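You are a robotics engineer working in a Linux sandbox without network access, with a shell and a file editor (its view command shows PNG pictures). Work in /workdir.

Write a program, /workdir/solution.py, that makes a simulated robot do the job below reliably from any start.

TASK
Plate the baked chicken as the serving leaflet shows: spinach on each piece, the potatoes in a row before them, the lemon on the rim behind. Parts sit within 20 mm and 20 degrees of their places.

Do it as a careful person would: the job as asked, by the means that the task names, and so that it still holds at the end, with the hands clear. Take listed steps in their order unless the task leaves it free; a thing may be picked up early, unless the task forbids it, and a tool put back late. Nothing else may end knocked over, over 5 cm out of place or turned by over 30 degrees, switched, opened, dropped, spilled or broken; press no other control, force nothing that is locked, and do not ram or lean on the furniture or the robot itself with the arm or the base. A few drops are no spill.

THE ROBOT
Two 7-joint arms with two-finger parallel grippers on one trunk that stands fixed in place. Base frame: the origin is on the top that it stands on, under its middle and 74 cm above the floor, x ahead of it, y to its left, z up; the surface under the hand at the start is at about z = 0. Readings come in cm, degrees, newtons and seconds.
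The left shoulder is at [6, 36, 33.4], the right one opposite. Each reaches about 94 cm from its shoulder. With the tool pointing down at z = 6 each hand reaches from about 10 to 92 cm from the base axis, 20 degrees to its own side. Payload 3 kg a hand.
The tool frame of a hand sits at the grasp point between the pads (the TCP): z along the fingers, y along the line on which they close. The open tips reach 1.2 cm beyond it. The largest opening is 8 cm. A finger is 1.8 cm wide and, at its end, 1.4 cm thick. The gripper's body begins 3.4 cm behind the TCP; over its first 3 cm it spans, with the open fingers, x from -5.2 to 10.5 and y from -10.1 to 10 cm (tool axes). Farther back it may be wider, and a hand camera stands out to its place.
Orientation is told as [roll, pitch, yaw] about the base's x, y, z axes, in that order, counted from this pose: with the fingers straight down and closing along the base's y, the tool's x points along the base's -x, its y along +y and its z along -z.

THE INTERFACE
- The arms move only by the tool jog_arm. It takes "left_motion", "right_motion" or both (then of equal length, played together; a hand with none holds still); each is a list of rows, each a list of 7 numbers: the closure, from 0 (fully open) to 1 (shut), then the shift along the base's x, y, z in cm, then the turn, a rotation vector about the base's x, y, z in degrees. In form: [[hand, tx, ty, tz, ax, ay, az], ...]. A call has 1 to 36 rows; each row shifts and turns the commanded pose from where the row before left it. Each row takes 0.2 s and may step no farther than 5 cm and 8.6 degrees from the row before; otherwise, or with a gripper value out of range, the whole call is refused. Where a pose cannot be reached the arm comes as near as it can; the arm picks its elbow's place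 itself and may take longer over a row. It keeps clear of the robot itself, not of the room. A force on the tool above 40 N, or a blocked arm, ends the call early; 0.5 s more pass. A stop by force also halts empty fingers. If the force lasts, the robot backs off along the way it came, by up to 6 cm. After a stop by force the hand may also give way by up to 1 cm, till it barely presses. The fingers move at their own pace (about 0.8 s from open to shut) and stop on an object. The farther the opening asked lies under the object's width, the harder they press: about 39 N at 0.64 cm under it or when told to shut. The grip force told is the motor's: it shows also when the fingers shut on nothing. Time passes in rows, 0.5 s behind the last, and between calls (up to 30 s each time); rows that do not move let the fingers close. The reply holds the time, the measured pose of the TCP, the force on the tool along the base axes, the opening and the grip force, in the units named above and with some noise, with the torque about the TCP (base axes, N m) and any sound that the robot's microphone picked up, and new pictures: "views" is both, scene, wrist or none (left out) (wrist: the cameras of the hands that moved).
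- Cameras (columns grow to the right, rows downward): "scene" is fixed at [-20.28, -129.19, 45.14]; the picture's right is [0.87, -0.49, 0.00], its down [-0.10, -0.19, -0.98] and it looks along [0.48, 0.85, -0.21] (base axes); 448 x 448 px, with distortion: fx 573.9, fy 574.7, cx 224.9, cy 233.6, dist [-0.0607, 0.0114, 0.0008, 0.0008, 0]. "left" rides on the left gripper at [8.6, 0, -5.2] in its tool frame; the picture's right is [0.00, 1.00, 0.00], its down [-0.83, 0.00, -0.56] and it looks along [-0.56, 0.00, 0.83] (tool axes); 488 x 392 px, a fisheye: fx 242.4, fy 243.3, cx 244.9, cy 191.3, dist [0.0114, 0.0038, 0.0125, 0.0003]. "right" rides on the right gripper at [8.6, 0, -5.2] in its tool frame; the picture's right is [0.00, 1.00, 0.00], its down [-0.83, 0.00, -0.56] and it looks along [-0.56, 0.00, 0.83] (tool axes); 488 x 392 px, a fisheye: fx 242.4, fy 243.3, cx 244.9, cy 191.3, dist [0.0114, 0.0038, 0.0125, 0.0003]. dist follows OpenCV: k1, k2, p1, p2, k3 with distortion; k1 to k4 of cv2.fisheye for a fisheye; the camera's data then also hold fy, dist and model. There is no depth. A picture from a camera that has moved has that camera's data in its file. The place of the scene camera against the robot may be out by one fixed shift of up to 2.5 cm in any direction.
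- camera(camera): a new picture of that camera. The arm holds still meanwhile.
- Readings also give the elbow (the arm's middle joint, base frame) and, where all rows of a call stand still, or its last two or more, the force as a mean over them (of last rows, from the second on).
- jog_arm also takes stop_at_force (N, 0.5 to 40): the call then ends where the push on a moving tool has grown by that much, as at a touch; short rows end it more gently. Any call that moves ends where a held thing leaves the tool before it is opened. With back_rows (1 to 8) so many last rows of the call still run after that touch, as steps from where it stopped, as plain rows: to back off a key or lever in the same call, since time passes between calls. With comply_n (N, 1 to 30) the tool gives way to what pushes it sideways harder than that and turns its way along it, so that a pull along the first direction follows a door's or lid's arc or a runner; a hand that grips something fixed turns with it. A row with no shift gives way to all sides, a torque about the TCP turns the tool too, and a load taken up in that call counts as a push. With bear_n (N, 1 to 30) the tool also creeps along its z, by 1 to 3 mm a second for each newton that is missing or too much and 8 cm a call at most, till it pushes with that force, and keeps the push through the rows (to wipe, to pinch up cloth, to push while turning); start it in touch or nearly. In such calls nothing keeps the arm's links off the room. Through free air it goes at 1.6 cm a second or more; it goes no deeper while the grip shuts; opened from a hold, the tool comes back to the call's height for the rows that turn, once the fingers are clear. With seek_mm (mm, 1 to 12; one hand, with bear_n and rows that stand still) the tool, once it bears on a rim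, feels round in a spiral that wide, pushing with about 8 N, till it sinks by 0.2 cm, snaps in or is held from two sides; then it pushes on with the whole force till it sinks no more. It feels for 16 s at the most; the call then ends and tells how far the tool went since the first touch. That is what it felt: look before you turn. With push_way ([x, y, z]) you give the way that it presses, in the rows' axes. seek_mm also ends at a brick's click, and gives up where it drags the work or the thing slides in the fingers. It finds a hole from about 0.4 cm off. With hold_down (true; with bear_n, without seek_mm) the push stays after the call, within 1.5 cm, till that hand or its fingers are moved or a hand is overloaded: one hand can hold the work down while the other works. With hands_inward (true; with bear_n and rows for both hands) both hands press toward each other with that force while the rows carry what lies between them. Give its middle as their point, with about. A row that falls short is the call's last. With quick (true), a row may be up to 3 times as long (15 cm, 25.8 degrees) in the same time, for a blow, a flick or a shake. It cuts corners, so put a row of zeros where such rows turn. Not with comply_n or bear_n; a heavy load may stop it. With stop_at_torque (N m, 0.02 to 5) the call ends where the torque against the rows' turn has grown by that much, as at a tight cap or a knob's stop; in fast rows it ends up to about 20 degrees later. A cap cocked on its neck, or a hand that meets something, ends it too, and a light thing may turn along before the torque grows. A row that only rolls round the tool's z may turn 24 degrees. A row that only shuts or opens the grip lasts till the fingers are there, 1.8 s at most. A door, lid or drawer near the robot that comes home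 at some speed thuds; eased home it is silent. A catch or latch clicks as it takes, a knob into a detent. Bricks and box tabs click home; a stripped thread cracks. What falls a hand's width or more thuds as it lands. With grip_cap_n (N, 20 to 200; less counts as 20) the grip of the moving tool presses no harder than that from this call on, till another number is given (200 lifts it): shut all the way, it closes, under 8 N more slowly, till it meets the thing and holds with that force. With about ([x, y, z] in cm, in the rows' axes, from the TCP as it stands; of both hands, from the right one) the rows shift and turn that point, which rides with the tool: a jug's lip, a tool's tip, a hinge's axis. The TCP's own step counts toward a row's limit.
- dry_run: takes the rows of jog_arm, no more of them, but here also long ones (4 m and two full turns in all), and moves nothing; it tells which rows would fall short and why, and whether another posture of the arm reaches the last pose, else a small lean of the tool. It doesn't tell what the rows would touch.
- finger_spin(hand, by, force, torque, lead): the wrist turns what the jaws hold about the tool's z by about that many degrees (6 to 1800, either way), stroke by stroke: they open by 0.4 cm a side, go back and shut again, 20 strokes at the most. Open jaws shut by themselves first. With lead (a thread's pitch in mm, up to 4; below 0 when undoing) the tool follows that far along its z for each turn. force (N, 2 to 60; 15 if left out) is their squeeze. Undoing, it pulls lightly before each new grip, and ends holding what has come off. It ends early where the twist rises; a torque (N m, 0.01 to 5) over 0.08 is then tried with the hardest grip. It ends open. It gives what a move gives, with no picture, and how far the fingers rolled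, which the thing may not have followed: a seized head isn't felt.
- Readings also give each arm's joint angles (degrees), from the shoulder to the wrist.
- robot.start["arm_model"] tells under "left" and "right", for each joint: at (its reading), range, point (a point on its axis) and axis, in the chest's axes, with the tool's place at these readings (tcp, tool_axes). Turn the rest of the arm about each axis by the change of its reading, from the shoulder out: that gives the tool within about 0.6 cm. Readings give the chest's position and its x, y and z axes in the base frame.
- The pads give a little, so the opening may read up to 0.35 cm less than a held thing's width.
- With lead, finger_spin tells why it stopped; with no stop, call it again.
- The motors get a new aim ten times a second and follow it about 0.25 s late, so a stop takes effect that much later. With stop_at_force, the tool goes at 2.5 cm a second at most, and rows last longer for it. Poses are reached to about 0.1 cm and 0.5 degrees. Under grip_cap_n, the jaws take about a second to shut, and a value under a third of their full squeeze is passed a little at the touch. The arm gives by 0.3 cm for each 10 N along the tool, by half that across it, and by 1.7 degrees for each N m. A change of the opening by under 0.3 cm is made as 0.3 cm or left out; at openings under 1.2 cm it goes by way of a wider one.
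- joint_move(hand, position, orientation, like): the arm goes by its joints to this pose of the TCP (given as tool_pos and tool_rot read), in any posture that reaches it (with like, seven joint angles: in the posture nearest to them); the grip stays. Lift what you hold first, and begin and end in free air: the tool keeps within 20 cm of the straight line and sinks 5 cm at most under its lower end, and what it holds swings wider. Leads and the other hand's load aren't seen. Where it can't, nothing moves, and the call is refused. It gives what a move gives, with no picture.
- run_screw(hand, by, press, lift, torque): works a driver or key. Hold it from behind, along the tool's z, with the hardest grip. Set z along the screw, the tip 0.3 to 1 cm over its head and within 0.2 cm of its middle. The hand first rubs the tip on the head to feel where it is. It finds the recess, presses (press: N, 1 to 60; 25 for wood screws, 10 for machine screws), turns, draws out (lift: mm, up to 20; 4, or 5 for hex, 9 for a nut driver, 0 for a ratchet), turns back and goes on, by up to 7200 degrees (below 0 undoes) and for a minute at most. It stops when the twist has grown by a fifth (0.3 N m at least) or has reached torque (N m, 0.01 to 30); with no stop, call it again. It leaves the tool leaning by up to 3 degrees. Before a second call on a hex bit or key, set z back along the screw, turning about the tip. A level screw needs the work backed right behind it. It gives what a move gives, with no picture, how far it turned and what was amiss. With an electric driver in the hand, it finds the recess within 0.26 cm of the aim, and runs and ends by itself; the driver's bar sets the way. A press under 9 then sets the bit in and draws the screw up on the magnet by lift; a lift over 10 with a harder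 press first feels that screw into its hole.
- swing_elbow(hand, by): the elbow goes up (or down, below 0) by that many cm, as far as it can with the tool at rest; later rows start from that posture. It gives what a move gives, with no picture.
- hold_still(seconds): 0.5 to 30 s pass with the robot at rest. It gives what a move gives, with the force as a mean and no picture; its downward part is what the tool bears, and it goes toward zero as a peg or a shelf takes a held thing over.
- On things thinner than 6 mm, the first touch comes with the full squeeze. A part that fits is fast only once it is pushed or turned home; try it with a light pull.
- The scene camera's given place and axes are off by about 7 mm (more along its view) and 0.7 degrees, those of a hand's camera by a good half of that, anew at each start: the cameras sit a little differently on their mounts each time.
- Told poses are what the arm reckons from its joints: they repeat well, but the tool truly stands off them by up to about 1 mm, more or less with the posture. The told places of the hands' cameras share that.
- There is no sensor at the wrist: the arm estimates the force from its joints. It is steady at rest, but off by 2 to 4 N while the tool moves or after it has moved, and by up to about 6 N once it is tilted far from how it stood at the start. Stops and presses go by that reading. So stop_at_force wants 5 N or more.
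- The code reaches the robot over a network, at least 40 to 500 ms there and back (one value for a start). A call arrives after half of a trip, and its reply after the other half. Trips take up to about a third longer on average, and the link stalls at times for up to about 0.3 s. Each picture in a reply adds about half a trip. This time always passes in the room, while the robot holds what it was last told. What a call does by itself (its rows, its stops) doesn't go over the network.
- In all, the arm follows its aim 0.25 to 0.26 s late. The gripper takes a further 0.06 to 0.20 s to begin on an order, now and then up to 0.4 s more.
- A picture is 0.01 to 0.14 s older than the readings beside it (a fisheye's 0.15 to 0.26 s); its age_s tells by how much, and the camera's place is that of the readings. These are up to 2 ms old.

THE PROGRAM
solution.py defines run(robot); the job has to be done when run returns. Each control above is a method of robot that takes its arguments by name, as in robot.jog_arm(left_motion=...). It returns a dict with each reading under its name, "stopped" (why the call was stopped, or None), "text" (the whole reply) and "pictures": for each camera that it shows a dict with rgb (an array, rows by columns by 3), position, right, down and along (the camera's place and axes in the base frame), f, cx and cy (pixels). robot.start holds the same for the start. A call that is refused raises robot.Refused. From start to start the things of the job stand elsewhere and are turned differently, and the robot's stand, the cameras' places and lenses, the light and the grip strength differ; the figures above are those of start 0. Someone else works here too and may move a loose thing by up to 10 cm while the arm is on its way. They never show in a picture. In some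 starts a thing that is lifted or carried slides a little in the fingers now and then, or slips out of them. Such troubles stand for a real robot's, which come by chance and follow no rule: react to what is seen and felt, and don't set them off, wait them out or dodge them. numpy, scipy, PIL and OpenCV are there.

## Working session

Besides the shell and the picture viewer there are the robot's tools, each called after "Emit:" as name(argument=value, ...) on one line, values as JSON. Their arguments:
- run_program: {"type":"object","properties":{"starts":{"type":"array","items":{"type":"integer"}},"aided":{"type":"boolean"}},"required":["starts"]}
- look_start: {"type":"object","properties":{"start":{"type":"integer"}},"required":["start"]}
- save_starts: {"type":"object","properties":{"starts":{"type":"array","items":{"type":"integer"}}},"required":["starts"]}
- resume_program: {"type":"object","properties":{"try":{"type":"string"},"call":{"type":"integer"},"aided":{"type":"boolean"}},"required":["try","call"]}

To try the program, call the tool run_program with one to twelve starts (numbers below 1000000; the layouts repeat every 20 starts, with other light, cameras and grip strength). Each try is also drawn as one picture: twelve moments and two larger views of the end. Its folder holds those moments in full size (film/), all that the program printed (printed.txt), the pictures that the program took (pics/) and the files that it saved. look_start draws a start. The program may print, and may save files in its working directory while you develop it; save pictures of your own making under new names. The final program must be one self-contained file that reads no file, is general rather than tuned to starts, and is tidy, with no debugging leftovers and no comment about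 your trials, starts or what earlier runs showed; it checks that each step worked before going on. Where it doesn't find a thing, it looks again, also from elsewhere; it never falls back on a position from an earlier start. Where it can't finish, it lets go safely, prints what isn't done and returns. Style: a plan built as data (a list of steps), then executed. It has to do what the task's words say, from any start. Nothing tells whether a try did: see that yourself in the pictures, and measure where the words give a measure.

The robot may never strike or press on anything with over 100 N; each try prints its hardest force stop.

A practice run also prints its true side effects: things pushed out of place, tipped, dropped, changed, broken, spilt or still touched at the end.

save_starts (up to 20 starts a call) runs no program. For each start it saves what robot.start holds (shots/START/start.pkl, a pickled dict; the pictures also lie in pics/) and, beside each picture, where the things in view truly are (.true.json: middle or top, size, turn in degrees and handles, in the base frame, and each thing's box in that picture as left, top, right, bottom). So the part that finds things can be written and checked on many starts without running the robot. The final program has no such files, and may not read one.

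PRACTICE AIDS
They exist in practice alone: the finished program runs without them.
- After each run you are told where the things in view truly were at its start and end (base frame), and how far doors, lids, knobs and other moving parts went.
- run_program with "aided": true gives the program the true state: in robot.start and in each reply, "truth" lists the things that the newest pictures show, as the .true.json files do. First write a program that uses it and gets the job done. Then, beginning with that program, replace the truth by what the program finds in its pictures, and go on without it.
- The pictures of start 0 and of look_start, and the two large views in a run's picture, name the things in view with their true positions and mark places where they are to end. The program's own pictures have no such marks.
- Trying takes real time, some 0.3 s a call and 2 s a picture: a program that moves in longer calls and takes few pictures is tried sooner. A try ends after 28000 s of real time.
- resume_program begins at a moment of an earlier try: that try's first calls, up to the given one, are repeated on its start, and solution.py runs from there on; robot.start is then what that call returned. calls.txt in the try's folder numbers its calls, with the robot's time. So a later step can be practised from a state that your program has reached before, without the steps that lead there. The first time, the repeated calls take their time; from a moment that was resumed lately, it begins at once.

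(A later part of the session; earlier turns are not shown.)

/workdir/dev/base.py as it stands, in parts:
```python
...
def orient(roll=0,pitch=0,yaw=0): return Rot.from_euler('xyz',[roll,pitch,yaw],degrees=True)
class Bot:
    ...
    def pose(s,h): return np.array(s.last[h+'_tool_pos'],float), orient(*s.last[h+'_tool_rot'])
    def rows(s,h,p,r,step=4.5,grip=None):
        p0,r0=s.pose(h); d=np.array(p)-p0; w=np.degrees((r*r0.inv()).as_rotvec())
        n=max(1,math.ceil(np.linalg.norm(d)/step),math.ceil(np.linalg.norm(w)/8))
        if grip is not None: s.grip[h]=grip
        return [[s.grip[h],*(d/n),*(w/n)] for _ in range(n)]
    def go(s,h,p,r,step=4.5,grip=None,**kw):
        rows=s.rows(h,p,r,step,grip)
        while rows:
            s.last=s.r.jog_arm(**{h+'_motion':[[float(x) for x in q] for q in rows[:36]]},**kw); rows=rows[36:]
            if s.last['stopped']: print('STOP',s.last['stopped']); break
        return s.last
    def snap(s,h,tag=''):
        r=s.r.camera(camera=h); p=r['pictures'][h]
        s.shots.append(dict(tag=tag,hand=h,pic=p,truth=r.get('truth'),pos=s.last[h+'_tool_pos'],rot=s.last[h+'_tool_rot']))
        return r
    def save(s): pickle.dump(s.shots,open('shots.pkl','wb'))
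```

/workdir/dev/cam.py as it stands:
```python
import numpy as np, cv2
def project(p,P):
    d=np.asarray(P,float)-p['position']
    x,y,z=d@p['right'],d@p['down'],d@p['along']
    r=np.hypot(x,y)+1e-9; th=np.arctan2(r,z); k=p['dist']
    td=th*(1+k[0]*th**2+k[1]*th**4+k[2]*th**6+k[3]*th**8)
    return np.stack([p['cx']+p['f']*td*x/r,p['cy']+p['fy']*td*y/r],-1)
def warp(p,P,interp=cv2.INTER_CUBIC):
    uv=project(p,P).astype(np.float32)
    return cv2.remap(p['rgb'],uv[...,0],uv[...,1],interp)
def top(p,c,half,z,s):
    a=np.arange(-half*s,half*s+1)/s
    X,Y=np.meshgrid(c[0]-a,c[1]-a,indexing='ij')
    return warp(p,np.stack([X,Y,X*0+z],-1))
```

View /workdir/dev/rect.png

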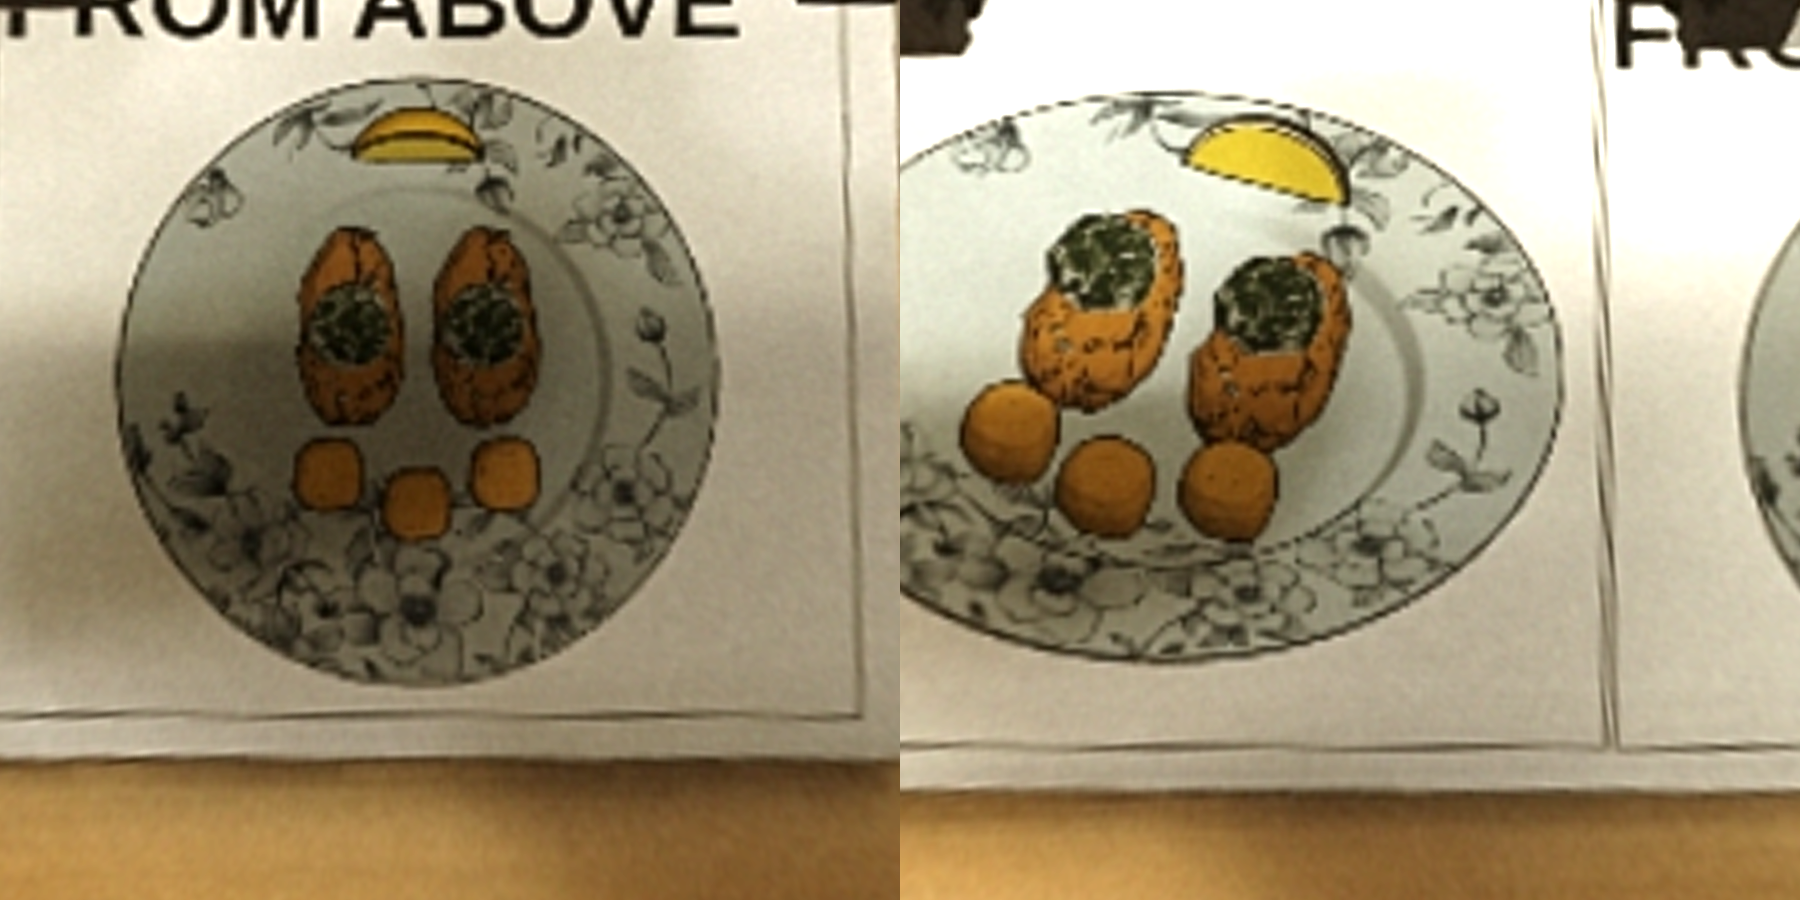

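```bash
cd /workdir && cat > dev/kin.py <<'EOF'
import numpy as np
from scipy.spatial.transform import Rotation as Rot
from scipy.optimize import least_squares
R0=np.diag([-1.,1.,-1.])
class Arm:
    def __init__(s,start,h):
        m=start['arm_model'][h]; s.h=h
        s.at=np.array(m['at']); s.rng=np.array(m['range']); o=np.array(start['chest position'])
        s.pt=np.array(m['point'])+o; s.ax=np.array(m['axis']); s.ax/=np.linalg.norm(s.ax,axis=1)[:,None]
        s.tcp=np.array(m['tcp'])+o; s.R=np.array(m['tool_axes']).T
    def fk(s,q):
        R=np.eye(3); t=np.zeros(3); pts=[]; axs=[]
        Rs=Rot.from_rotvec(s.ax*np.radians(q-s.at)[:,None]).as_matrix()
        for i in range(7):
            pts.append(R@s.pt[i]+t); axs.append(R@s.ax[i])
            t=t+R@(s.pt[i]-Rs[i]@s.pt[i]); R=R@Rs[i]
        return R@s.tcp+t,R@s.R,np.array(pts),np.array(axs)
    def ik(s,p,M,q0,psi=None):
        def f(q):
            t,R,pts,axs=s.fk(q)
            r=[*(t-p),*(30*Rot.from_matrix(R@M.T).as_rotvec())]
            if psi is not None:
                d=pts[6]-pts[5]; b=p-s.pt[0]
                a=np.arctan2(b[0]*d[1]-b[1]*d[0],b[0]*d[0]+b[1]*d[1])
                r.append(10*(a-np.radians(psi)))
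            return r
        r=least_squares(f,np.clip(q0,s.rng[:,0]+.1,s.rng[:,1]-.1),bounds=(s.rng[:,0],s.rng[:,1]))
        return r.x,np.linalg.norm(r.fun)
EOF
python3 -c "
import sys,pickle; sys.path.insert(0,'dev')
from kin import *
np.set_printoptions(precision=0,suppress=True,linewidth=150)
st=pickle.load(open('shots/0/start.pkl','rb'))
A=Arm(st,'left')
for d in (18,21.3,24,27,31):
  for z in (2,12,22):
    q=np.array([0,-20,0,160,0,60,0.])
    print('d',d,'z',z)
    for psi in range(0,-140,-10):
        q,e=A.ik(np.array([6+d,36,z]),R0,q,psi)
        if e<0.05 and psi%30==0: print('   ',psi,q,A.fk(q)[2][3],A.fk(q)[2][5])
for s in (4,6,9):
    st=pickle.load(open(f'shots/{s}/start.pkl','rb')); print(st['left_joint angles'],st['left_elbow'],st['right_joint angles'],st['right_elbow'])
"
```

```text
d 18 z 2
d 18 z 12
d 18 z 22
d 21.3 z 2
    -60 [ 50.  36. -60. 174. -68. -33.  60.] [26. 24. 57.] [23. 44. 23.]
d 21.3 z 12
d 21.3 z 22
d 24 z 2
    -60 [ 38.  27. -52. 170. -71. -22.  60.] [25. 29. 59.] [26. 44. 23.]
d 24 z 12
d 24 z 22
d 27 z 2
    -30 [ 10.  16. -21. 172. -40.  -9.  30.] [22. 36. 62.] [25. 40. 23.]
    -60 [ 10.  19. -26. 165. -75.  -8.  60.] [23. 37. 61.] [29. 44. 23.]
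    -90 [  14.   22.  -30.  158. -104.  -11.   90.] [25. 35. 60.] [33. 45. 23.]
d 27 z 12
d 27 z 22
    -30 [ 36. -55. -45. 173. -41.  60.  30.] [-9. 54. 56.] [25. 40. 43.]
d 31 z 2
    0 [  0.  16.  -0. 168.  -0.  -4.   0.] [23. 36. 62.] [28. 36. 23.]
    -30 [ -4.  17.  -6. 166. -40.  -3.  30.] [23. 38. 61.] [29. 40. 23.]
    -60 [-50.  22.  31. 159. -81.  11.  60.] [21. 47. 60.] [33. 44. 23.]
d 31 z 12
    0 [  0. -12.  -0. 172.  -0.  20.   0.] [ 7. 36. 66.] [28. 36. 33.]
    -30 [ 51. -21. -64. 170. -45.  27.  30.] [ 7. 47. 64.] [29. 40. 33.]
d 31 z 22
    0 [  0. -34.  -0. 169.  -0.  45.   0.] [-5. 36. 64.] [28. 36. 43.]
    -30 [ 42. -46. -49. 166. -41.  56.  30.] [-4. 53. 59.] [29. 40. 43.]
[13.3, 0.0, 4.6, 125.5, 0.0, 54.5, 17.9] [13.8, 33.5, 65.0] [4.9, 5.4, 3.9, 110.2, -0.5, 64.5, 9.0] [17.1, -34.5, 64.11]
[18.3, 0.7, 6.3, 126.4, -0.3, 53.1, 24.9] [13.9, 32.39, 64.91] [5.4, -24.8, 5.2, 141.7, 2.4, 62.9, 8.9] [0.19, -35.81, 65.5]
[22.4, 5.4, 6.3, 119.9, -0.7, 54.7, 29.1] [15.9, 30.9, 64.1] [6.7, -10.7, 5.4, 142.3, 1.4, 48.3, 11.2] [8.09, -35.0, 66.0]
```

```bash
cd /workdir && cat dev/base.py > solution.py; cat >> solution.py <<'EOF'
import time
def path_rows(b,h,poses):
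    p0,r0=b.pose(h); rows=[]
    for p,r in poses:
        w=np.degrees((r*r0.inv()).as_rotvec())
        rows.append([0.,*map(float,np.array(p)-p0),*map(float,w)]); p0,r0=np.array(p,float),r
    return rows
def run(robot):
    b=Bot(robot)
    for h,s in (('left',1),('right',-1)):
        p,r=b.pose(h)
        b.go(h,[p[0]-5,p[1],38],orient())
        b.go(h,[45,s*45,38],orient())
        b.go(h,[28,s*68,38],orient(0,0,s*50))
    print(b.last['text'])
    b.snap('left'); b.snap('right'); robot.camera(camera='scene')
    r=robot.dry_run(left_motion=path_rows(b,'left',[([45,36,25],orient()),([40,30,12],orient())]))
    print({k:v for k,v in r.items() if k not in('truth',)})
    for h,x,y in [('left',32.3,40.7),('left',32.3,35.7),('left',27.3,35.7),('left',27.3,27.3),('left',27.3,17.3),('right',32.3,40.7),('right',32.3,35.7),('right',27.3,35.7),('left',23.5,-34.6),('left',28.1,-40.5),('right',28.1,-40.5),('right',32.8,-38.7),('right',23.5,-34.6)]:
        s=1 if h=='left' else -1
        for yaw in (0,90,-90,179):
            base=np.array([6,36*s]); d=np.array([x,y])-base; d_=np.linalg.norm(d)
            hov=base+d/d_*np.clip(d_,33,78)
            t=time.time()
            r=robot.dry_run(**{h+'_motion':path_rows(b,h,[([45,36*s,25],orient()),([42,15*s,18],orient(0,0,yaw/2)),([*hov,12],orient(0,0,yaw)),([x,y,5],orient(0,0,yaw)),([x,y,1.8],orient(0,0,yaw)),([x,y,5],orient(0,0,yaw)),([*hov,10],orient(0,0,yaw)),([34,0,10],orient(0,0,yaw))])})
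            print(h,x,y,yaw,round(d_,1),'|',r['text'][:330].replace('\n',' / '),round(time.time()-t,1))
    b.save()
EOF
```

```text
(no output)
```

Emit:
run_program(starts=[2], aided=true)

```text
start 2: the program ran to its end; ended at 16 s after 62 calls; force stops 0; side effects: none; picture: runs/004_start2/film.png
truly, at the start (base frame, cm): flowered serving plate middle [30.5, 1.8, 1.1], turned -89.0 degrees; baked chicken piece middle [27.3, 35.7, 1.7], turned -7.0 degrees; creamed spinach clump middle [36.6, 39.3, 1.3], turned -50.0 degrees; baked chicken piece middle [27.3, 27.3, 1.7], turned 7.0 degrees; creamed spinach clump middle [40.0, 24.3, 1.3], turned 106.0 degrees; roast potato middle [24.3, -21.7, 1.7], turned -84.0 degrees; roast potato middle [26.3, -30.1, 1.7], turned -144.0 degrees; roast potato middle [31.0, -20.6, 1.7], turned 169.0 degrees; lemon wedge middle [40.7, -20.1, 1.3], turned 112.0 degrees; serving leaflet middle [57.3, 3.0, 13.3], turned -90.0 degrees; small foil-lined pan middle [32.3, 31.5, 1.8], turned -90.0 degrees; steel tray middle [31.7, -24.4, 0.6], turned -84.0 degrees
truly, at the end (base frame, cm): flowered serving plate middle [30.5, 1.8, 1.1], turned -89.0 degrees; baked chicken piece middle [27.3, 35.7, 1.7], turned -7.0 degrees; creamed spinach clump middle [36.6, 39.3, 1.3], turned -50.0 degrees; baked chicken piece middle [27.3, 27.3, 1.7], turned 7.0 degrees; creamed spinach clump middle [40.0, 24.3, 1.3], turned 106.0 degrees; roast potato middle [24.3, -21.7, 1.7], turned -84.0 degrees; roast potato middle [26.3, -30.1, 1.7], turned -144.0 degrees; roast potato middle [31.0, -20.6, 1.7], turned 169.0 degrees; lemon wedge middle [40.7, -20.1, 1.3], turned 112.0 degrees
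would meet the robot's body; short by 38.0 cm and 64.0 degrees; another posture of the arm reaches the last pose) 0.4
left 28.1 -40.5 0 79.6 | left hand would fall short: row 3, 4, 5, 6, 7 (row 3: the arm would meet the other arm; short by 7.0 cm and 0.0 degrees; another posture of the arm reaches the last pose) 0.5
left 28.1 -40.5 90 79.6 | left hand would fall short: row 3, 4, 5, 6, 7, 8 (row 3: the arm would meet the other arm; short by 17.7 cm and 14.0 degrees; another posture of the arm reaches the last pose) 0.4
left 28.1 -40.5 -90 79.6 | left hand would fall short: row 3, 4, 5, 6, 7 (row 3: the arm would meet the other arm; short by 7.0 cm and 6.0 degrees; another posture of the arm reaches the last pose) 0.5
left 28.1 -40.5 179 79.6 | left hand would fall short: row 3, 4, 5, 6, 7, 8 (row 3: the arm would meet the robot's body; short by 40.1 cm and 64.0 degrees; another posture of the arm reaches the last pose) 0.4
right 28.1 -40.5 0 22.6 | every row is in reach 0.1
right 28.1 -40.5 90 22.6 | every row is in reach 0.5
right 28.1 -40.5 -90 22.6 | every row is in reach 0.1
right 28.1 -40.5 179 22.6 | right hand would fall short: row 4, 5, 6, 7 (row 4: the arm would meet the robot's body; short by 6.7 cm and 0.0 degrees; another posture of the arm reaches the last pose) 0.5
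right 32.8 -38.7 0 26.9 | every row is in reach 0.4
right 32.8 -38.7 90 26.9 | every row is in reach 0.4
right 32.8 -38.7 -90 26.9 | every row is in reach 0.4
right 32.8 -38.7 179 26.9 | right hand would fall short: row 4, 5, 6 (row 4: joint 4, 7 at its end (1 is at the shoulder); short by 1.9 cm and 0.0 degrees; another posture of the arm reaches the last pose) 0.4
right 23.5 -34.6 0 17.6 | right hand would fall short: row 4, 5, 6, 7 (row 4: joint 4 at its end (1 is at the shoulder); short by 8.3 cm and 0.0 degrees; another posture of the arm reaches the last pose) 0.4
right 23.5 -34.6 90 17.6 | right hand would fall short: row 4, 5, 6, 7 (row 4: joint 4 at its end (1 is at the shoulder); short by 8.4 cm and 0.0 degrees; another posture of the arm reaches the last pose) 0.4
right 23.5 -34.6 -90 17.6 | right hand would fall short: row 4, 5, 6, 7 (row 4: joint 4 at its end (1 is at the shoulder); short by 8.3 cm and 0.0 degrees; another posture of the arm reaches the last pose) 0.4
right 23.5 -34.6 179 17.6 | right hand would fall short: row 4, 5, 6, 7 (row 4: the arm would meet the robot's body; short by 11.5 cm and 0.0 degrees; another posture of the arm reaches the last pose) 0.5
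```

```bash
cd /workdir && sed -e 's/hand would fall short://; s/(1 is at the shoulder)//; s/another posture of the arm reaches the last pose//; s/the arm would//' runs/004_start2/printed.txt | cut -c1-260 | head -56; python3 -c "
import cv2,numpy as np,glob
f=sorted(glob.glob('runs/004_start2/pics/*.png'))[3:]; print(f)
ims=[cv2.imread(x) for x in f]
ims=[i[::-1,::-1] if i.shape[0]==392 else cv2.resize(i,(392,392)) for i in ims]
cv2.imwrite('dev/v.png',np.hstack(ims))"
```

```text
time: 10.9
left_tool_pos: [28.0, 68.03, 37.99]
left_tool_rot: [0.0, 0.3, 49.9]
left_contact_force: [-2.3, -0.6, 2.2]
left_moment: [-0.12, -0.19, -0.05]
left_opening: 8.0
left_grip_force: 0.1
left_joint angles: [-30.2, -32.5, -21.8, 140.8, -12.3, 70.4, 5.3]
left_elbow: [-4.58, 33.4, 64.21]
right_tool_pos: [28.13, -67.93, 38.04]
right_tool_rot: [-0.2, 0.3, -49.8]
right_contact_force: [-1.1, 0.8, 1.5]
right_moment: [-0.07, -0.07, 0.01]
right_opening: 8.0
right_grip_force: 0.0
right_joint angles: [-41.2, -30.7, -12.2, 140.9, -6.8, 69.6, 0.6]
right_elbow: [-2.09, -31.21, 64.69]
right joints allow a turn about the tool's z of: [180.0, -260.0]
chest position: [0.0, -0.0, 33.4]
chest axes: [[1.0, 0.0, 0.0], [0.0, 1.0, 0.0], [0.0, 0.0, 1.0]]
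{'stopped': None, 'text': 'every row is in reach', 'every row is in reach': '', 'pictures': {}}
left 32.3 40.7 0 26.7 | every row is in reach 0.4
left 32.3 40.7 90 26.7 | every row is in reach 0.4
left 32.3 40.7 -90 26.7 | every row is in reach 0.4
left 32.3 40.7 179 26.7 | left  row 8 (row 8: joint 7 at its end ; short by 40.2 cm and 0.0 degrees; ) 0.5
left 32.3 35.7 0 26.3 | every row is in reach 0.4
left 32.3 35.7 90 26.3 | every row is in reach 0.4
left 32.3 35.7 -90 26.3 | every row is in reach 0.4
left 32.3 35.7 179 26.3 | left  row 3, 4, 5, 6, 7, 8 (row 3:  meet the robot's body; short by 3.9 cm and 16.0 degrees; ) 0.5
left 27.3 35.7 0 21.3 | left  row 4, 6 (row 4: joint 4 at its end ; short by 3.4 cm and 0.0 degrees; ) 0.4
left 27.3 35.7 90 21.3 | left  row 4, 6 (row 4: joint 4 at its end ; short by 3.3 cm and 0.0 degrees; ) 0.4
left 27.3 35.7 -90 21.3 | left  row 4, 6 (row 4: joint 4 at its end ; short by 3.5 cm and 0.0 degrees; ) 0.3
left 27.3 35.7 179 21.3 | left  row 3, 4, 5, 6, 7, 8 (row 3:  meet the robot's body; short by 3.9 cm and 16.0 degrees; ) 0.4
left 27.3 27.3 0 23.0 | every row is in reach 0.1
left 27.3 27.3 90 23.0 | every row is in reach 0.1
left 27.3 27.3 -90 23.0 | every row is in reach 0.1
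left 27.3 27.3 179 23.0 | left  row 3, 4, 5, 6, 7, 8 (row 3:  meet the robot's body; short by 5.0 cm and 38.0 degrees; ) 0.4
left 27.3 17.3 0 28.3 | every row is in reach 0.1
left 27.3 17.3 90 28.3 | every row is in reach 0.4
left 27.3 17.3 -90 28.3 | every row is in reach 0.1
left 27.3 17.3 179 28.3 | left  row 3, 4, 5, 6, 7, 8 (row 3:  meet the robot's body; short by 6.5 cm and 46.0 degrees; ) 0.4
right 32.3 40.7 0 81.1 | right  row 4, 5, 6 (row 4: the arm is stretched; short by 1.3 cm and 0.0 degrees; ) 0.4
right 32.3 40.7 90 81.1 | right  row 4, 5, 6 (row 4: the arm is stretched; short by 1.4 cm and 0.0 degrees; ) 0.4
right 32.3 40.7 -90 81.1 | right  row 3, 4, 5, 6, 7, 8 (row 3:  meet the other arm; short by 13.2 cm and 11.0 degrees; ) 0.4
right 32.3 40.7 179 81.1 | right  row 4, 5, 6 (row 4: the arm is stretched; short by 1.6 cm and 0.0 degrees; ) 0.5
right 32.3 35.7 0 76.4 | every row is in reach 0.1
right 32.3 35.7 90 76.4 | every row is in reach 0.1
right 32.3 35.7 -90 76.4 | right  row 3, 4, 5, 6, 7, 8 (row 3:  meet the other arm; short by 10.9 cm and 9.0 degrees; ) 0.4
right 32.3 35.7 179 76.4 | every row is in reach 0.1
right 27.3 35.7 0 74.8 | right  row 3 (row 3:  meet the other arm; short by 4.9 cm and 0.0 degrees; ) 0.5
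right 27.3 35.7 90 74.8 | right  row 3 (row 3:  meet the other arm; short by 2.4 cm and 2.0 degrees; ) 0.5
right 27.3 35.7 -90 74.8 | right  row 3, 4, 5, 6, 7, 8 (row 3:  meet the other arm; short by 14.8 cm and 12.0 degrees; ) 0.4
right 27.3 35.7 179 74.8 | right  row 3 (row 3:  meet the other arm; short by 2.4 cm and 4.0 degrees; ) 0.5
left 23.5 -34.6 0 72.7 | left  row 3, 4, 5, 6, 7 (row 3:  meet the other arm; short by 6.1 cm and 0.0 degrees; ) 0.4
left 23.5 -34.6 90 72.7 | left  row 3, 4, 5, 6, 7, 8 (row 3:  meet the other arm; short by 16.5 cm and 14.0 degrees; ) 0.4
left 23.5 -34.6 -90 72.7 | left  row 3, 4, 5, 6, 7, 8 (row 3:  meet the other arm; short by 6.1 cm and 5.0 degrees; ) 0.4
['runs/004_start2/pics/009_left.png', 'runs/004_start2/pics/010_right.png', 'runs/004_start2/pics/011_scene.png']
```

View /workdir/dev/v.png

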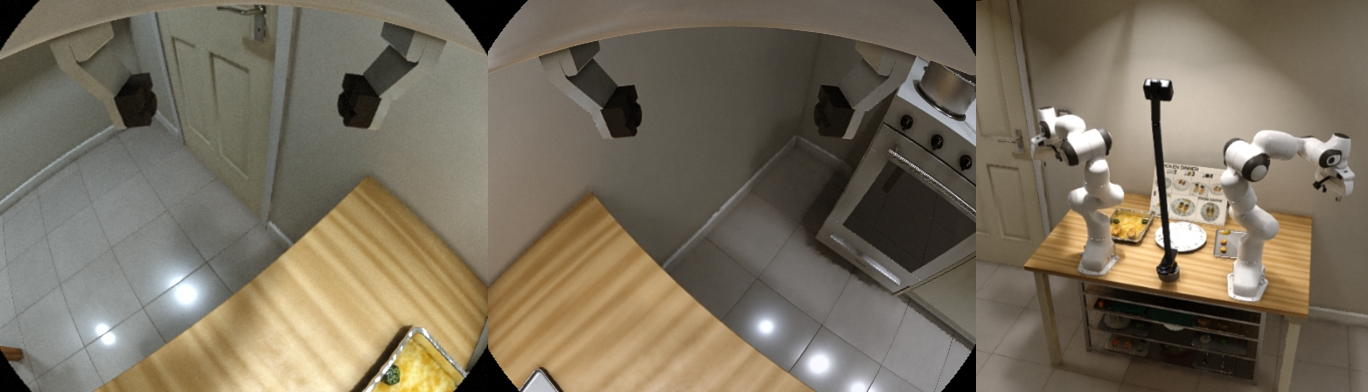

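```bash
cd /workdir && cat dev/base.py > solution.py; cat >> solution.py <<'EOF'
def things(b,name):
    return [t for t in b.T if name in t['name']]
def squeeze(b,h,w0,w1):
    for w in np.arange(w0,w1,-0.31):
        b.grip[h]=float(np.clip(1-w/8,0,1))
        b.last=b.r.jog_arm(**{h+'_motion':[[b.grip[h],0,0,0,0,0,0]]*3})
        print('   ask %.2f open %.2f F %.1f'%(w,b.last[h+'_opening'],b.last[h+'_grip_force']),b.last[h+'_contact_force'],[l for l in b.last['text'].split('\n') if ':' not in l or 'sound' in l])
def test(b,h,t,yaw,z,w0,w1,dxy=(0,0)):
    c=np.array(t['centre'][:2])+dxy; r=orient(0,0,yaw)
    print(t['name'],t['centre'],t['yaw'])
    b.go(h,[*c,12],r,grip=1-(w0+.6)/8); b.snap(h,'hover')
    b.go(h,[*c,4.5],r); b.go(h,[*c,z],r,step=1,stop_at_force=8); print(b.last[h+'_tool_pos'])
    squeeze(b,h,w0,w1); b.snap(h,'held')
    b.go(h,[*c,z+5],r,step=2); r_=b.snap(h,'lift'); print('  lifted',b.last[h+'_opening'],b.last[h+'_grip_force'],b.last[h+'_contact_force'],[q for q in r_['truth'] if q['name']==t['name']])
    b.go(h,[*c,z+.1],r,step=2); b.go(h,[*c,z+.1],r,grip=1-(w0+.6)/8); b.go(h,[*c,12],r); b.snap(h,'after')
def run(robot):
    b=Bot(robot); b.T=robot.start['truth']
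    b.go('left',[42,32,32],orient()); b.go('right',[42,-30,32],orient())
    b.T=b.snap('left','a')['truth']
    t=min(things(b,'chicken'),key=lambda t:t['centre'][1]); test(b,'left',t,t['yaw'],2.0,5.4,3.0)
    t=things(b,'spinach')[0]; test(b,'left',t,0,1.8,4.4,2.0)
    b.go('left',[40,45,30],orient())
    b.T=b.snap('right','a')['truth']
    t=max(things(b,'potato'),key=lambda t:t['centre'][0]); test(b,'right',t,(t['yaw']+45)%90-45,2.1,4.0,1.7)
    t=things(b,'lemon')[0]; test(b,'right',t,(t['yaw']+90)%180-90,1.75,3.2,0.9)
    t=things(b,'lemon')[0]; test(b,'right',t,(t['yaw']+180)%180-90,1.75,6.8,4.4)
    c=np.array(things(b,'plate')[0]['centre'][:2])
    for rad in (0,5,6.5,7.5,8.5,9.5,10.5,11.5):
        p=c+[rad,0]
        b.go('right',[*p,5],orient(),grip=1); b.go('right',[*p,1],orient(),step=0.15,stop_at_force=5)
        print(rad,b.last['right_tool_pos'],b.last['right_contact_force'])
        b.go('right',[*p,5],orient())
    b.go('right',[*p,15],orient())
    b.save()
EOF
```

```text
(no output)
```

Emit:
run_program(starts=[7], aided=true)

```text
start 7: the program ran to its end; ended at 174 s after 125 calls; force stops 1, the hardest at 40 N; side effects: none; picture: runs/005_start7/film.png
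truly, at the start (base frame, cm): flowered serving plate middle [32.8, -7.3, 1.1], turned -81.0 degrees; baked chicken piece middle [32.4, 24.8, 1.7], turned -7.0 degrees; creamed spinach clump middle [47.3, 26.9, 1.3], turned 30.0 degrees; baked chicken piece middle [32.3, 17.3, 1.7], turned 7.0 degrees; creamed spinach clump middle [44.8, 14.5, 1.3], turned 145.0 degrees; roast potato middle [29.3, -31.6, 1.7], turned -90.0 degrees; roast potato middle [31.9, -38.6, 1.7], turned -50.0 degrees; roast potato middle [36.3, -32.1, 1.7], turned -10.0 degrees; lemon wedge middle [45.0, -36.2, 1.3], turned -54.0 degrees; serving leaflet middle [63.2, -5.4, 13.3], turned -89.0 degrees; steel tray middle [36.3, -35.1, 0.6], turned -90.0 degrees; small foil-lined pan middle [37.3, 21.5, 1.8], turned -90.0 degrees
truly, at the end (base frame, cm): flowered serving plate middle [32.8, -7.4, 1.1], turned -81.0 degrees; baked chicken piece middle [32.4, 24.8, 1.7], turned -7.0 degrees; creamed spinach clump middle [47.3, 26.9, 1.3], turned 30.0 degrees; baked chicken piece middle [32.2, 17.3, 1.7], turned 7.0 degrees; creamed spinach clump middle [44.8, 14.5, 1.3], turned 145.0 degrees; roast potato middle [29.5, -31.9, 1.7], turned -89.0 degrees; roast potato middle [32.2, -38.8, 1.7], turned -49.0 degrees; roast potato middle [36.6, -32.2, 1.7], turned -9.0 degrees; lemon wedge middle [45.4, -36.8, 1.3], turned -53.0 degrees; serving leaflet middle [63.2, -5.4, 13.3], turned -89.0 degrees; steel tray middle [36.6, -35.2, 0.6], turned -89.0 degrees; small foil-lined pan middle [37.3, 21.5, 1.8], turned -90.0 degrees
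3 (right hand): the force on the tool changed by as much as was asked; the commanded pose now lies on the row's line, as far along as the tool got
[44.97, -36.29, 2.27]
   ask 6.80 open 6.82 F 1.0 [1.3, 0.5, 1.4] []
   ask 6.49 open 6.55 F 0.6 [1.7, 0.5, 2.1] []
   ask 6.18 open 6.17 F 0.2 [0.0, 0.8, 1.0] []
   ask 5.87 open 5.89 F 0.5 [0.6, 0.8, 2.3] []
   ask 5.56 open 5.58 F 0.1 [-0.5, 1.4, 0.4] []
   ask 5.25 open 5.26 F 1.1 [0.1, 1.6, 2.1] []
   ask 4.94 open 5.02 F 2.3 [0.4, 1.6, 3.8] []
   ask 4.63 open 4.81 F 6.3 [-0.4, 2.4, 5.5] []
STOP stopped in row 2 (right hand): the held thing left the tool; the commanded pose is now the measured one
  lifted 4.52 0.0 [-0.4, 2.2, -1.0] [{'name': 'lemon wedge', 'centre': [45.0, -36.3, 1.3], 'size': [6.0, 2.4, 1.9], 'yaw': -52.0, 'tilt': 0, 'foot_top_z': [0.4, 2.3]}]
STOP stopped in row 23 (right hand): the force on the tool changed by as much as was asked; the commanded pose now lies on the row's line, as far along as the tool got
0 [32.78, -7.35, 1.82] [0.5, 1.3, 0.9]
STOP stopped in row 24 (right hand): the force on the tool changed by as much as was asked; the commanded pose now lies on the row's line, as far along as the tool got
5 [37.81, -7.28, 1.84] [-0.9, 2.8, -0.1]
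STOP stopped in row 22 (right hand): the force on the tool changed by as much as was asked; the commanded pose now lies on the row's line, as far along as the tool got
6.5 [39.24, -7.25, 2.09] [-1.0, 1.1, 0.2]
STOP stopped in row 17 (right hand): the force on the tool changed by as much as was asked; the commanded pose now lies on the row's line, as far along as the tool got
7.5 [40.39, -7.24, 2.72] [0.0, 0.7, -0.3]
STOP stopped in row 15 (right hand): the force on the tool changed by as much as was asked; the commanded pose now lies on the row's line, as far along as the tool got
8.5 [41.28, -7.22, 3.05] [-0.8, 1.9, -0.4]
STOP stopped in row 15 (right hand): the force on the tool changed by as much as was asked; the commanded pose now lies on the row's line, as far along as the tool got
9.5 [42.32, -7.3, 3.15] [-1.1, 1.4, 3.4]
STOP stopped in row 14 (right hand): the force on the tool changed by as much as was asked; the commanded pose now lies on the row's line, as far along as the tool got
10.5 [43.31, -7.33, 3.27] [1.4, 1.9, 1.1]
STOP stopped in row 14 (right hand): the force on the tool changed by as much as was asked; the commanded pose now lies on the row's line, as far along as the tool got
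11.5 [44.24, -7.27, 3.37] [0.6, 2.3, 1.9]
```

```bash
cd /workdir && cut -c1-330 runs/005_start7/printed.txt | head -72; python3 -c "
import pickle,cv2,numpy as np
S=pickle.load(open('runs/005_start7/shots.pkl','rb'))
L=[s['pic']['rgb'][::-1,::-1,::-1][30:290,94:394] for s in S if s['tag']!='a']
cv2.imwrite('dev/v.png',np.hstack([np.vstack(L[i*4:i*4+4]) for i in range(5)]))
"
```

```text
baked chicken piece [32.3, 17.3, 1.7] 7.0
[32.35, 17.24, 2.01]
   ask 5.40 open 5.40 F 0.2 [-0.1, -0.6, 0.3] []
   ask 5.09 open 5.09 F 0.0 [-0.2, -0.6, 0.3] []
   ask 4.78 open 4.81 F 0.1 [-0.2, -0.6, 0.2] []
   ask 4.47 open 4.28 F 16.9 [-0.1, -0.4, 0.2] []
   ask 4.16 open 4.43 F 6.8 [-0.1, -0.5, 0.0] []
   ask 3.85 open 4.34 F 10.8 [0.2, -0.6, 0.7] []
   ask 3.54 open 4.27 F 20.3 [-0.2, -0.9, 0.0] []
   ask 3.23 open 4.27 F 20.9 [0.0, -0.8, 0.1] []
  lifted 4.27 20.6 [1.8, -0.6, 0.0] [{'name': 'baked chicken piece', 'centre': [32.4, 24.8, 1.7], 'size': [8.8, 4.6, 2.6], 'yaw': -7.0, 'tilt': 0, 'foot_top_z': [0.4, 3.0]}, {'name': 'baked chicken piece', 'centre': [32.3, 17.3, 6.7], 'size': [8.8, 4.6, 2.6], 'yaw': 7.0, 'tilt': 0, 'foot_top_z': [5.4, 8.0]}]
creamed spinach clump [47.3, 26.9, 1.3] 30.0
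[47.29, 26.89, 1.81]
   ask 4.40 open 4.36 F 0.1 [1.0, -1.4, 1.5] []
   ask 4.09 open 4.07 F 0.0 [1.1, -1.6, 1.4] []
   ask 3.78 open 3.76 F 0.1 [1.0, -1.5, 1.4] []
   ask 3.47 open 3.53 F 1.4 [1.1, -1.4, 1.6] []
   ask 3.16 open 3.40 F 5.8 [0.8, -1.5, 1.5] []
   ask 2.85 open 3.29 F 12.8 [0.9, -1.7, 1.4] []
   ask 2.54 open 3.20 F 20.7 [0.9, -1.7, 1.4] []
   ask 2.23 open 3.20 F 20.2 [1.1, -1.7, 1.6] []
  lifted 3.2 19.9 [1.0, -0.4, 1.3] [{'name': 'creamed spinach clump', 'centre': [47.3, 26.9, 6.2], 'size': [3.6, 3.6, 1.7], 'yaw': 30.0, 'tilt': 0, 'foot_top_z': [5.4, 7.1]}, {'name': 'creamed spinach clump', 'centre': [44.8, 14.5, 1.3], 'size': [3.6, 3.6, 1.7], 'yaw': 145.0, 'tilt': 0, 'foot_top_z': [0.4, 2.1]}]
roast potato [36.3, -32.1, 1.7] -10.0
[36.27, -32.17, 2.06]
   ask 4.00 open 4.00 F 0.1 [0.5, 2.0, 2.1] []
   ask 3.69 open 3.71 F 0.0 [0.5, 2.1, 2.1] []
   ask 3.38 open 3.40 F 0.1 [0.4, 2.1, 2.1] []
   ask 3.07 open 2.81 F 16.0 [0.5, 2.1, 2.3] []
   ask 2.76 open 2.65 F 18.1 [0.5, 2.2, 2.2] []
   ask 2.45 open 2.75 F 7.2 [0.5, 2.1, 2.4] []
   ask 2.14 open 2.68 F 12.9 [0.5, 2.0, 2.3] []
   ask 1.83 open 2.57 F 19.7 [0.5, 2.1, 2.4] []
  lifted 2.57 19.7 [0.3, 1.2, 0.3] [{'name': 'roast potato', 'centre': [29.3, -31.6, 1.7], 'size': [3.2, 3.2, 2.5], 'yaw': -90.0, 'tilt': 0, 'foot_top_z': [0.4, 2.9]}, {'name': 'roast potato', 'centre': [31.9, -38.6, 1.7], 'size': [3.2, 3.2, 2.5], 'yaw': -50.0, 'tilt': 0, 'foot_top_z': [0.4, 2.9]}, {'name': 'roast potato', 'cent
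lemon wedge [45.0, -36.2, 1.3] -54.0
STOP stopped in row 3 (right hand): the force on the tool changed by as much as was asked; the commanded pose now lies on the row's line, as far along as the tool got
[45.04, -36.21, 2.32]
   ask 3.20 open 3.19 F 0.0 [0.7, 0.9, 0.5] []
   ask 2.89 open 2.90 F 0.1 [0.7, 0.9, 0.4] []
   ask 2.58 open 2.59 F 0.1 [0.7, 0.9, 0.5] []
   ask 2.27 open 2.29 F 0.2 [0.6, 0.9, 0.4] []
   ask 1.96 open 2.00 F 0.1 [0.7, 0.8, 0.4] []
   ask 1.65 open 1.69 F 0.1 [0.7, 0.9, 0.5] []
   ask 1.34 open 1.46 F 3.3 [0.8, 1.6, 3.7] []
   ask 1.03 open 1.37 F 10.0 [0.5, 1.3, 3.9] []
STOP stopped in row 3 (right hand): the held thing left the tool; the commanded pose is now the measured one
  lifted 0.9 0.0 [0.9, 1.9, -1.8] [{'name': 'lemon wedge', 'centre': [44.7, -36.6, 1.3], 'size': [6.0, 2.4, 1.9], 'yaw': -56.0, 'tilt': 0, 'foot_top_z': [0.4, 2.3]}]
STOP stopped in row 3 (right hand): the force on the tool passed its limit at 40 N (the readings are from after the stop); the commanded pose is now the measured one
lemon wedge [45.0, -36.2, 1.3] -54.0
STOP stopped in row 3 (right hand): the force on the tool changed by as much as was asked; the commanded pose now lies on the row's line, as far along as the tool got
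[44.97, -36.29, 2.27]
   ask 6.80 open 6.82 F 1.0 [1.3, 0.5, 1.4] []
   ask 6.49 open 6.55 F 0.6 [1.7, 0.5, 2.1] []
   ask 6.18 open 6.17 F 0.2 [0.0, 0.8, 1.0] []
   ask 5.87 open 5.89 F 0.5 [0.6, 0.8, 2.3] []
   ask 5.56 open 5.58 F 0.1 [-0.5, 1.4, 0.4] []
   ask 5.25 open 5.26 F 1.1 [0.1, 1.6, 2.1] []
   ask 4.94 open 5.02 F 2.3 [0.4, 1.6, 3.8] []
   ask 4.63 open 4.81 F 6.3 [-0.4, 2.4, 5.5] []
STOP stopped in row 2 (right hand): the held thing left the tool; the commanded pose is now the measured one
  lifted 4.52 0.0 [-0.4, 2.2, -1.0] [{'name': 'lemon wedge', 'centre': [45.0, -36.3, 1.3], 'size': [6.0, 2.4, 1.9], 'yaw': -52.0, 'tilt': 0, 'foot_top_z': [0.4, 2.3]}]
STOP stopped in row 23 (right hand): the force on the tool changed by as much as was asked; the commanded pose now lies on the row's line, as far along as the tool got
0 [32.78, -7.35, 1.82] [0.5, 1.3, 0.9]
STOP stopped in row 24 (right hand): the force on the tool changed by as much as was asked; the commanded pose now lies on the row's line, as far along as the tool got
5 [37.81, -7.28, 1.84] [-0.9, 2.8, -0.1]
STOP stopped in row 22 (right hand): the force on the tool changed by as much as was asked; the commanded pose now lies on the row's line, as far along as the tool got
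6.5 [39.24, -7.25, 2.09] [-1.0, 1.1, 0.2]
STOP stopped in row 17 (right hand): the force on the tool changed by as much as was asked; the commanded pose now lies on the row's line, as far along as the tool got
7.5 [40.39, -7.24, 2.72] [0.0, 0.7, -0.3]
STOP stopped in row 15 (right hand): the force on the tool changed by as much as was asked; the commanded pose now lies on the row's line, as far along as the tool got
8.5 [41.28, -7.22, 3.05] [-0.8, 1.9, -0.4]
STOP stopped in row 15 (right hand): the force on the tool changed by as much as was asked; the commanded pose now lies on the row's line, as far along as the tool got
9.5 [42.32, -7.3, 3.15] [-1.1, 1.4, 3.4]
```

View /workdir/dev/v.png

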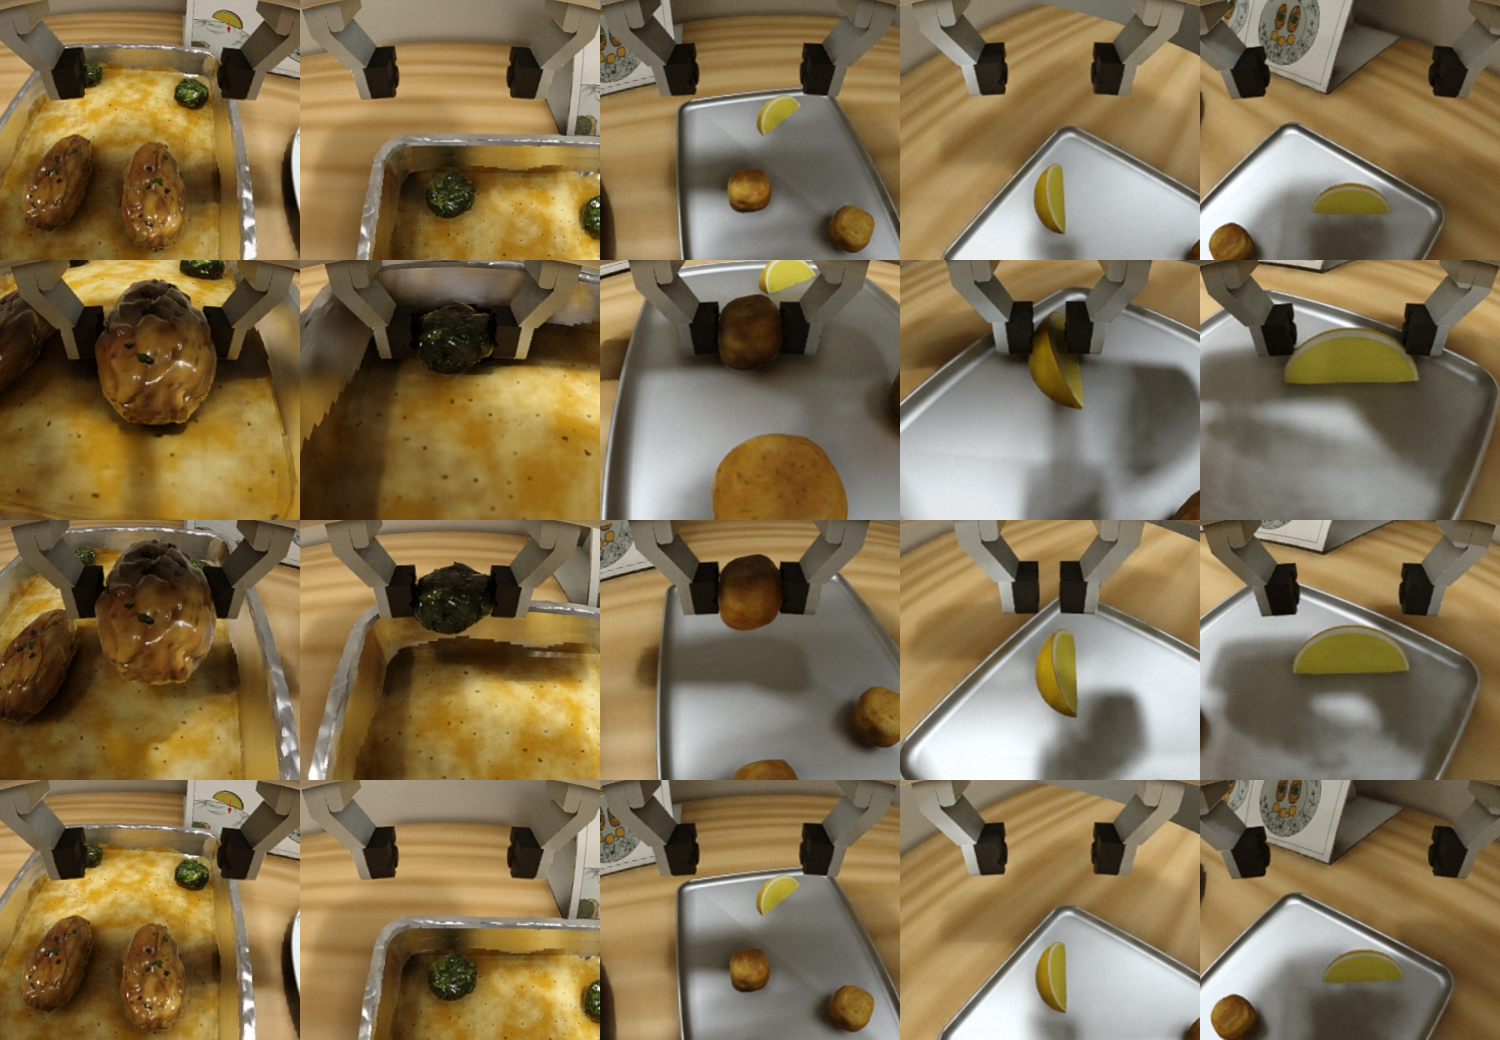

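```bash
cd /workdir && python3 -c "
import pickle,cv2,numpy as np,sys
sys.path.insert(0,'dev')
from cam import *
S=[s for s in pickle.load(open('runs/005_start7/shots.pkl','rb')) if s['tag']!='a']
rows=[]
for k in (0,3):
    L=[]
    for i,(c,n) in enumerate([((32.3,17.3),'chicken'),((47.3,26.9),'spin'),((36.3,-32.1),'pot')]):
        s=S[i*4+k]; L.append(top(s['pic'],c,5 if i==0 else 2.5,1.7,40 if i==0 else 80))
        print([ (t['centre'],t['size'],t['yaw']) for t in s['truth'] if n in t['name'] and abs(t['centre'][1]-c[1])<1 and abs(t['centre'][0]-c[0])<1])
    rows.append(np.hstack(L))
cv2.imwrite('dev/v.png',np.vstack(rows)[:,:,::-1])
"
```

```text
[([32.3, 17.3, 1.7], [8.8, 4.6, 2.6], 7.0)]
[([47.3, 26.9, 1.3], [3.6, 3.6, 1.7], 30.0)]
[([36.3, -32.1, 1.7], [3.2, 3.2, 2.5], -10.0)]
[([32.2, 17.3, 1.7], [8.8, 4.6, 2.6], 7.0)]
[([47.3, 26.9, 1.3], [3.6, 3.6, 1.7], 30.0)]
[([36.4, -32.1, 1.7], [3.2, 3.2, 2.5], -9.0)]
```

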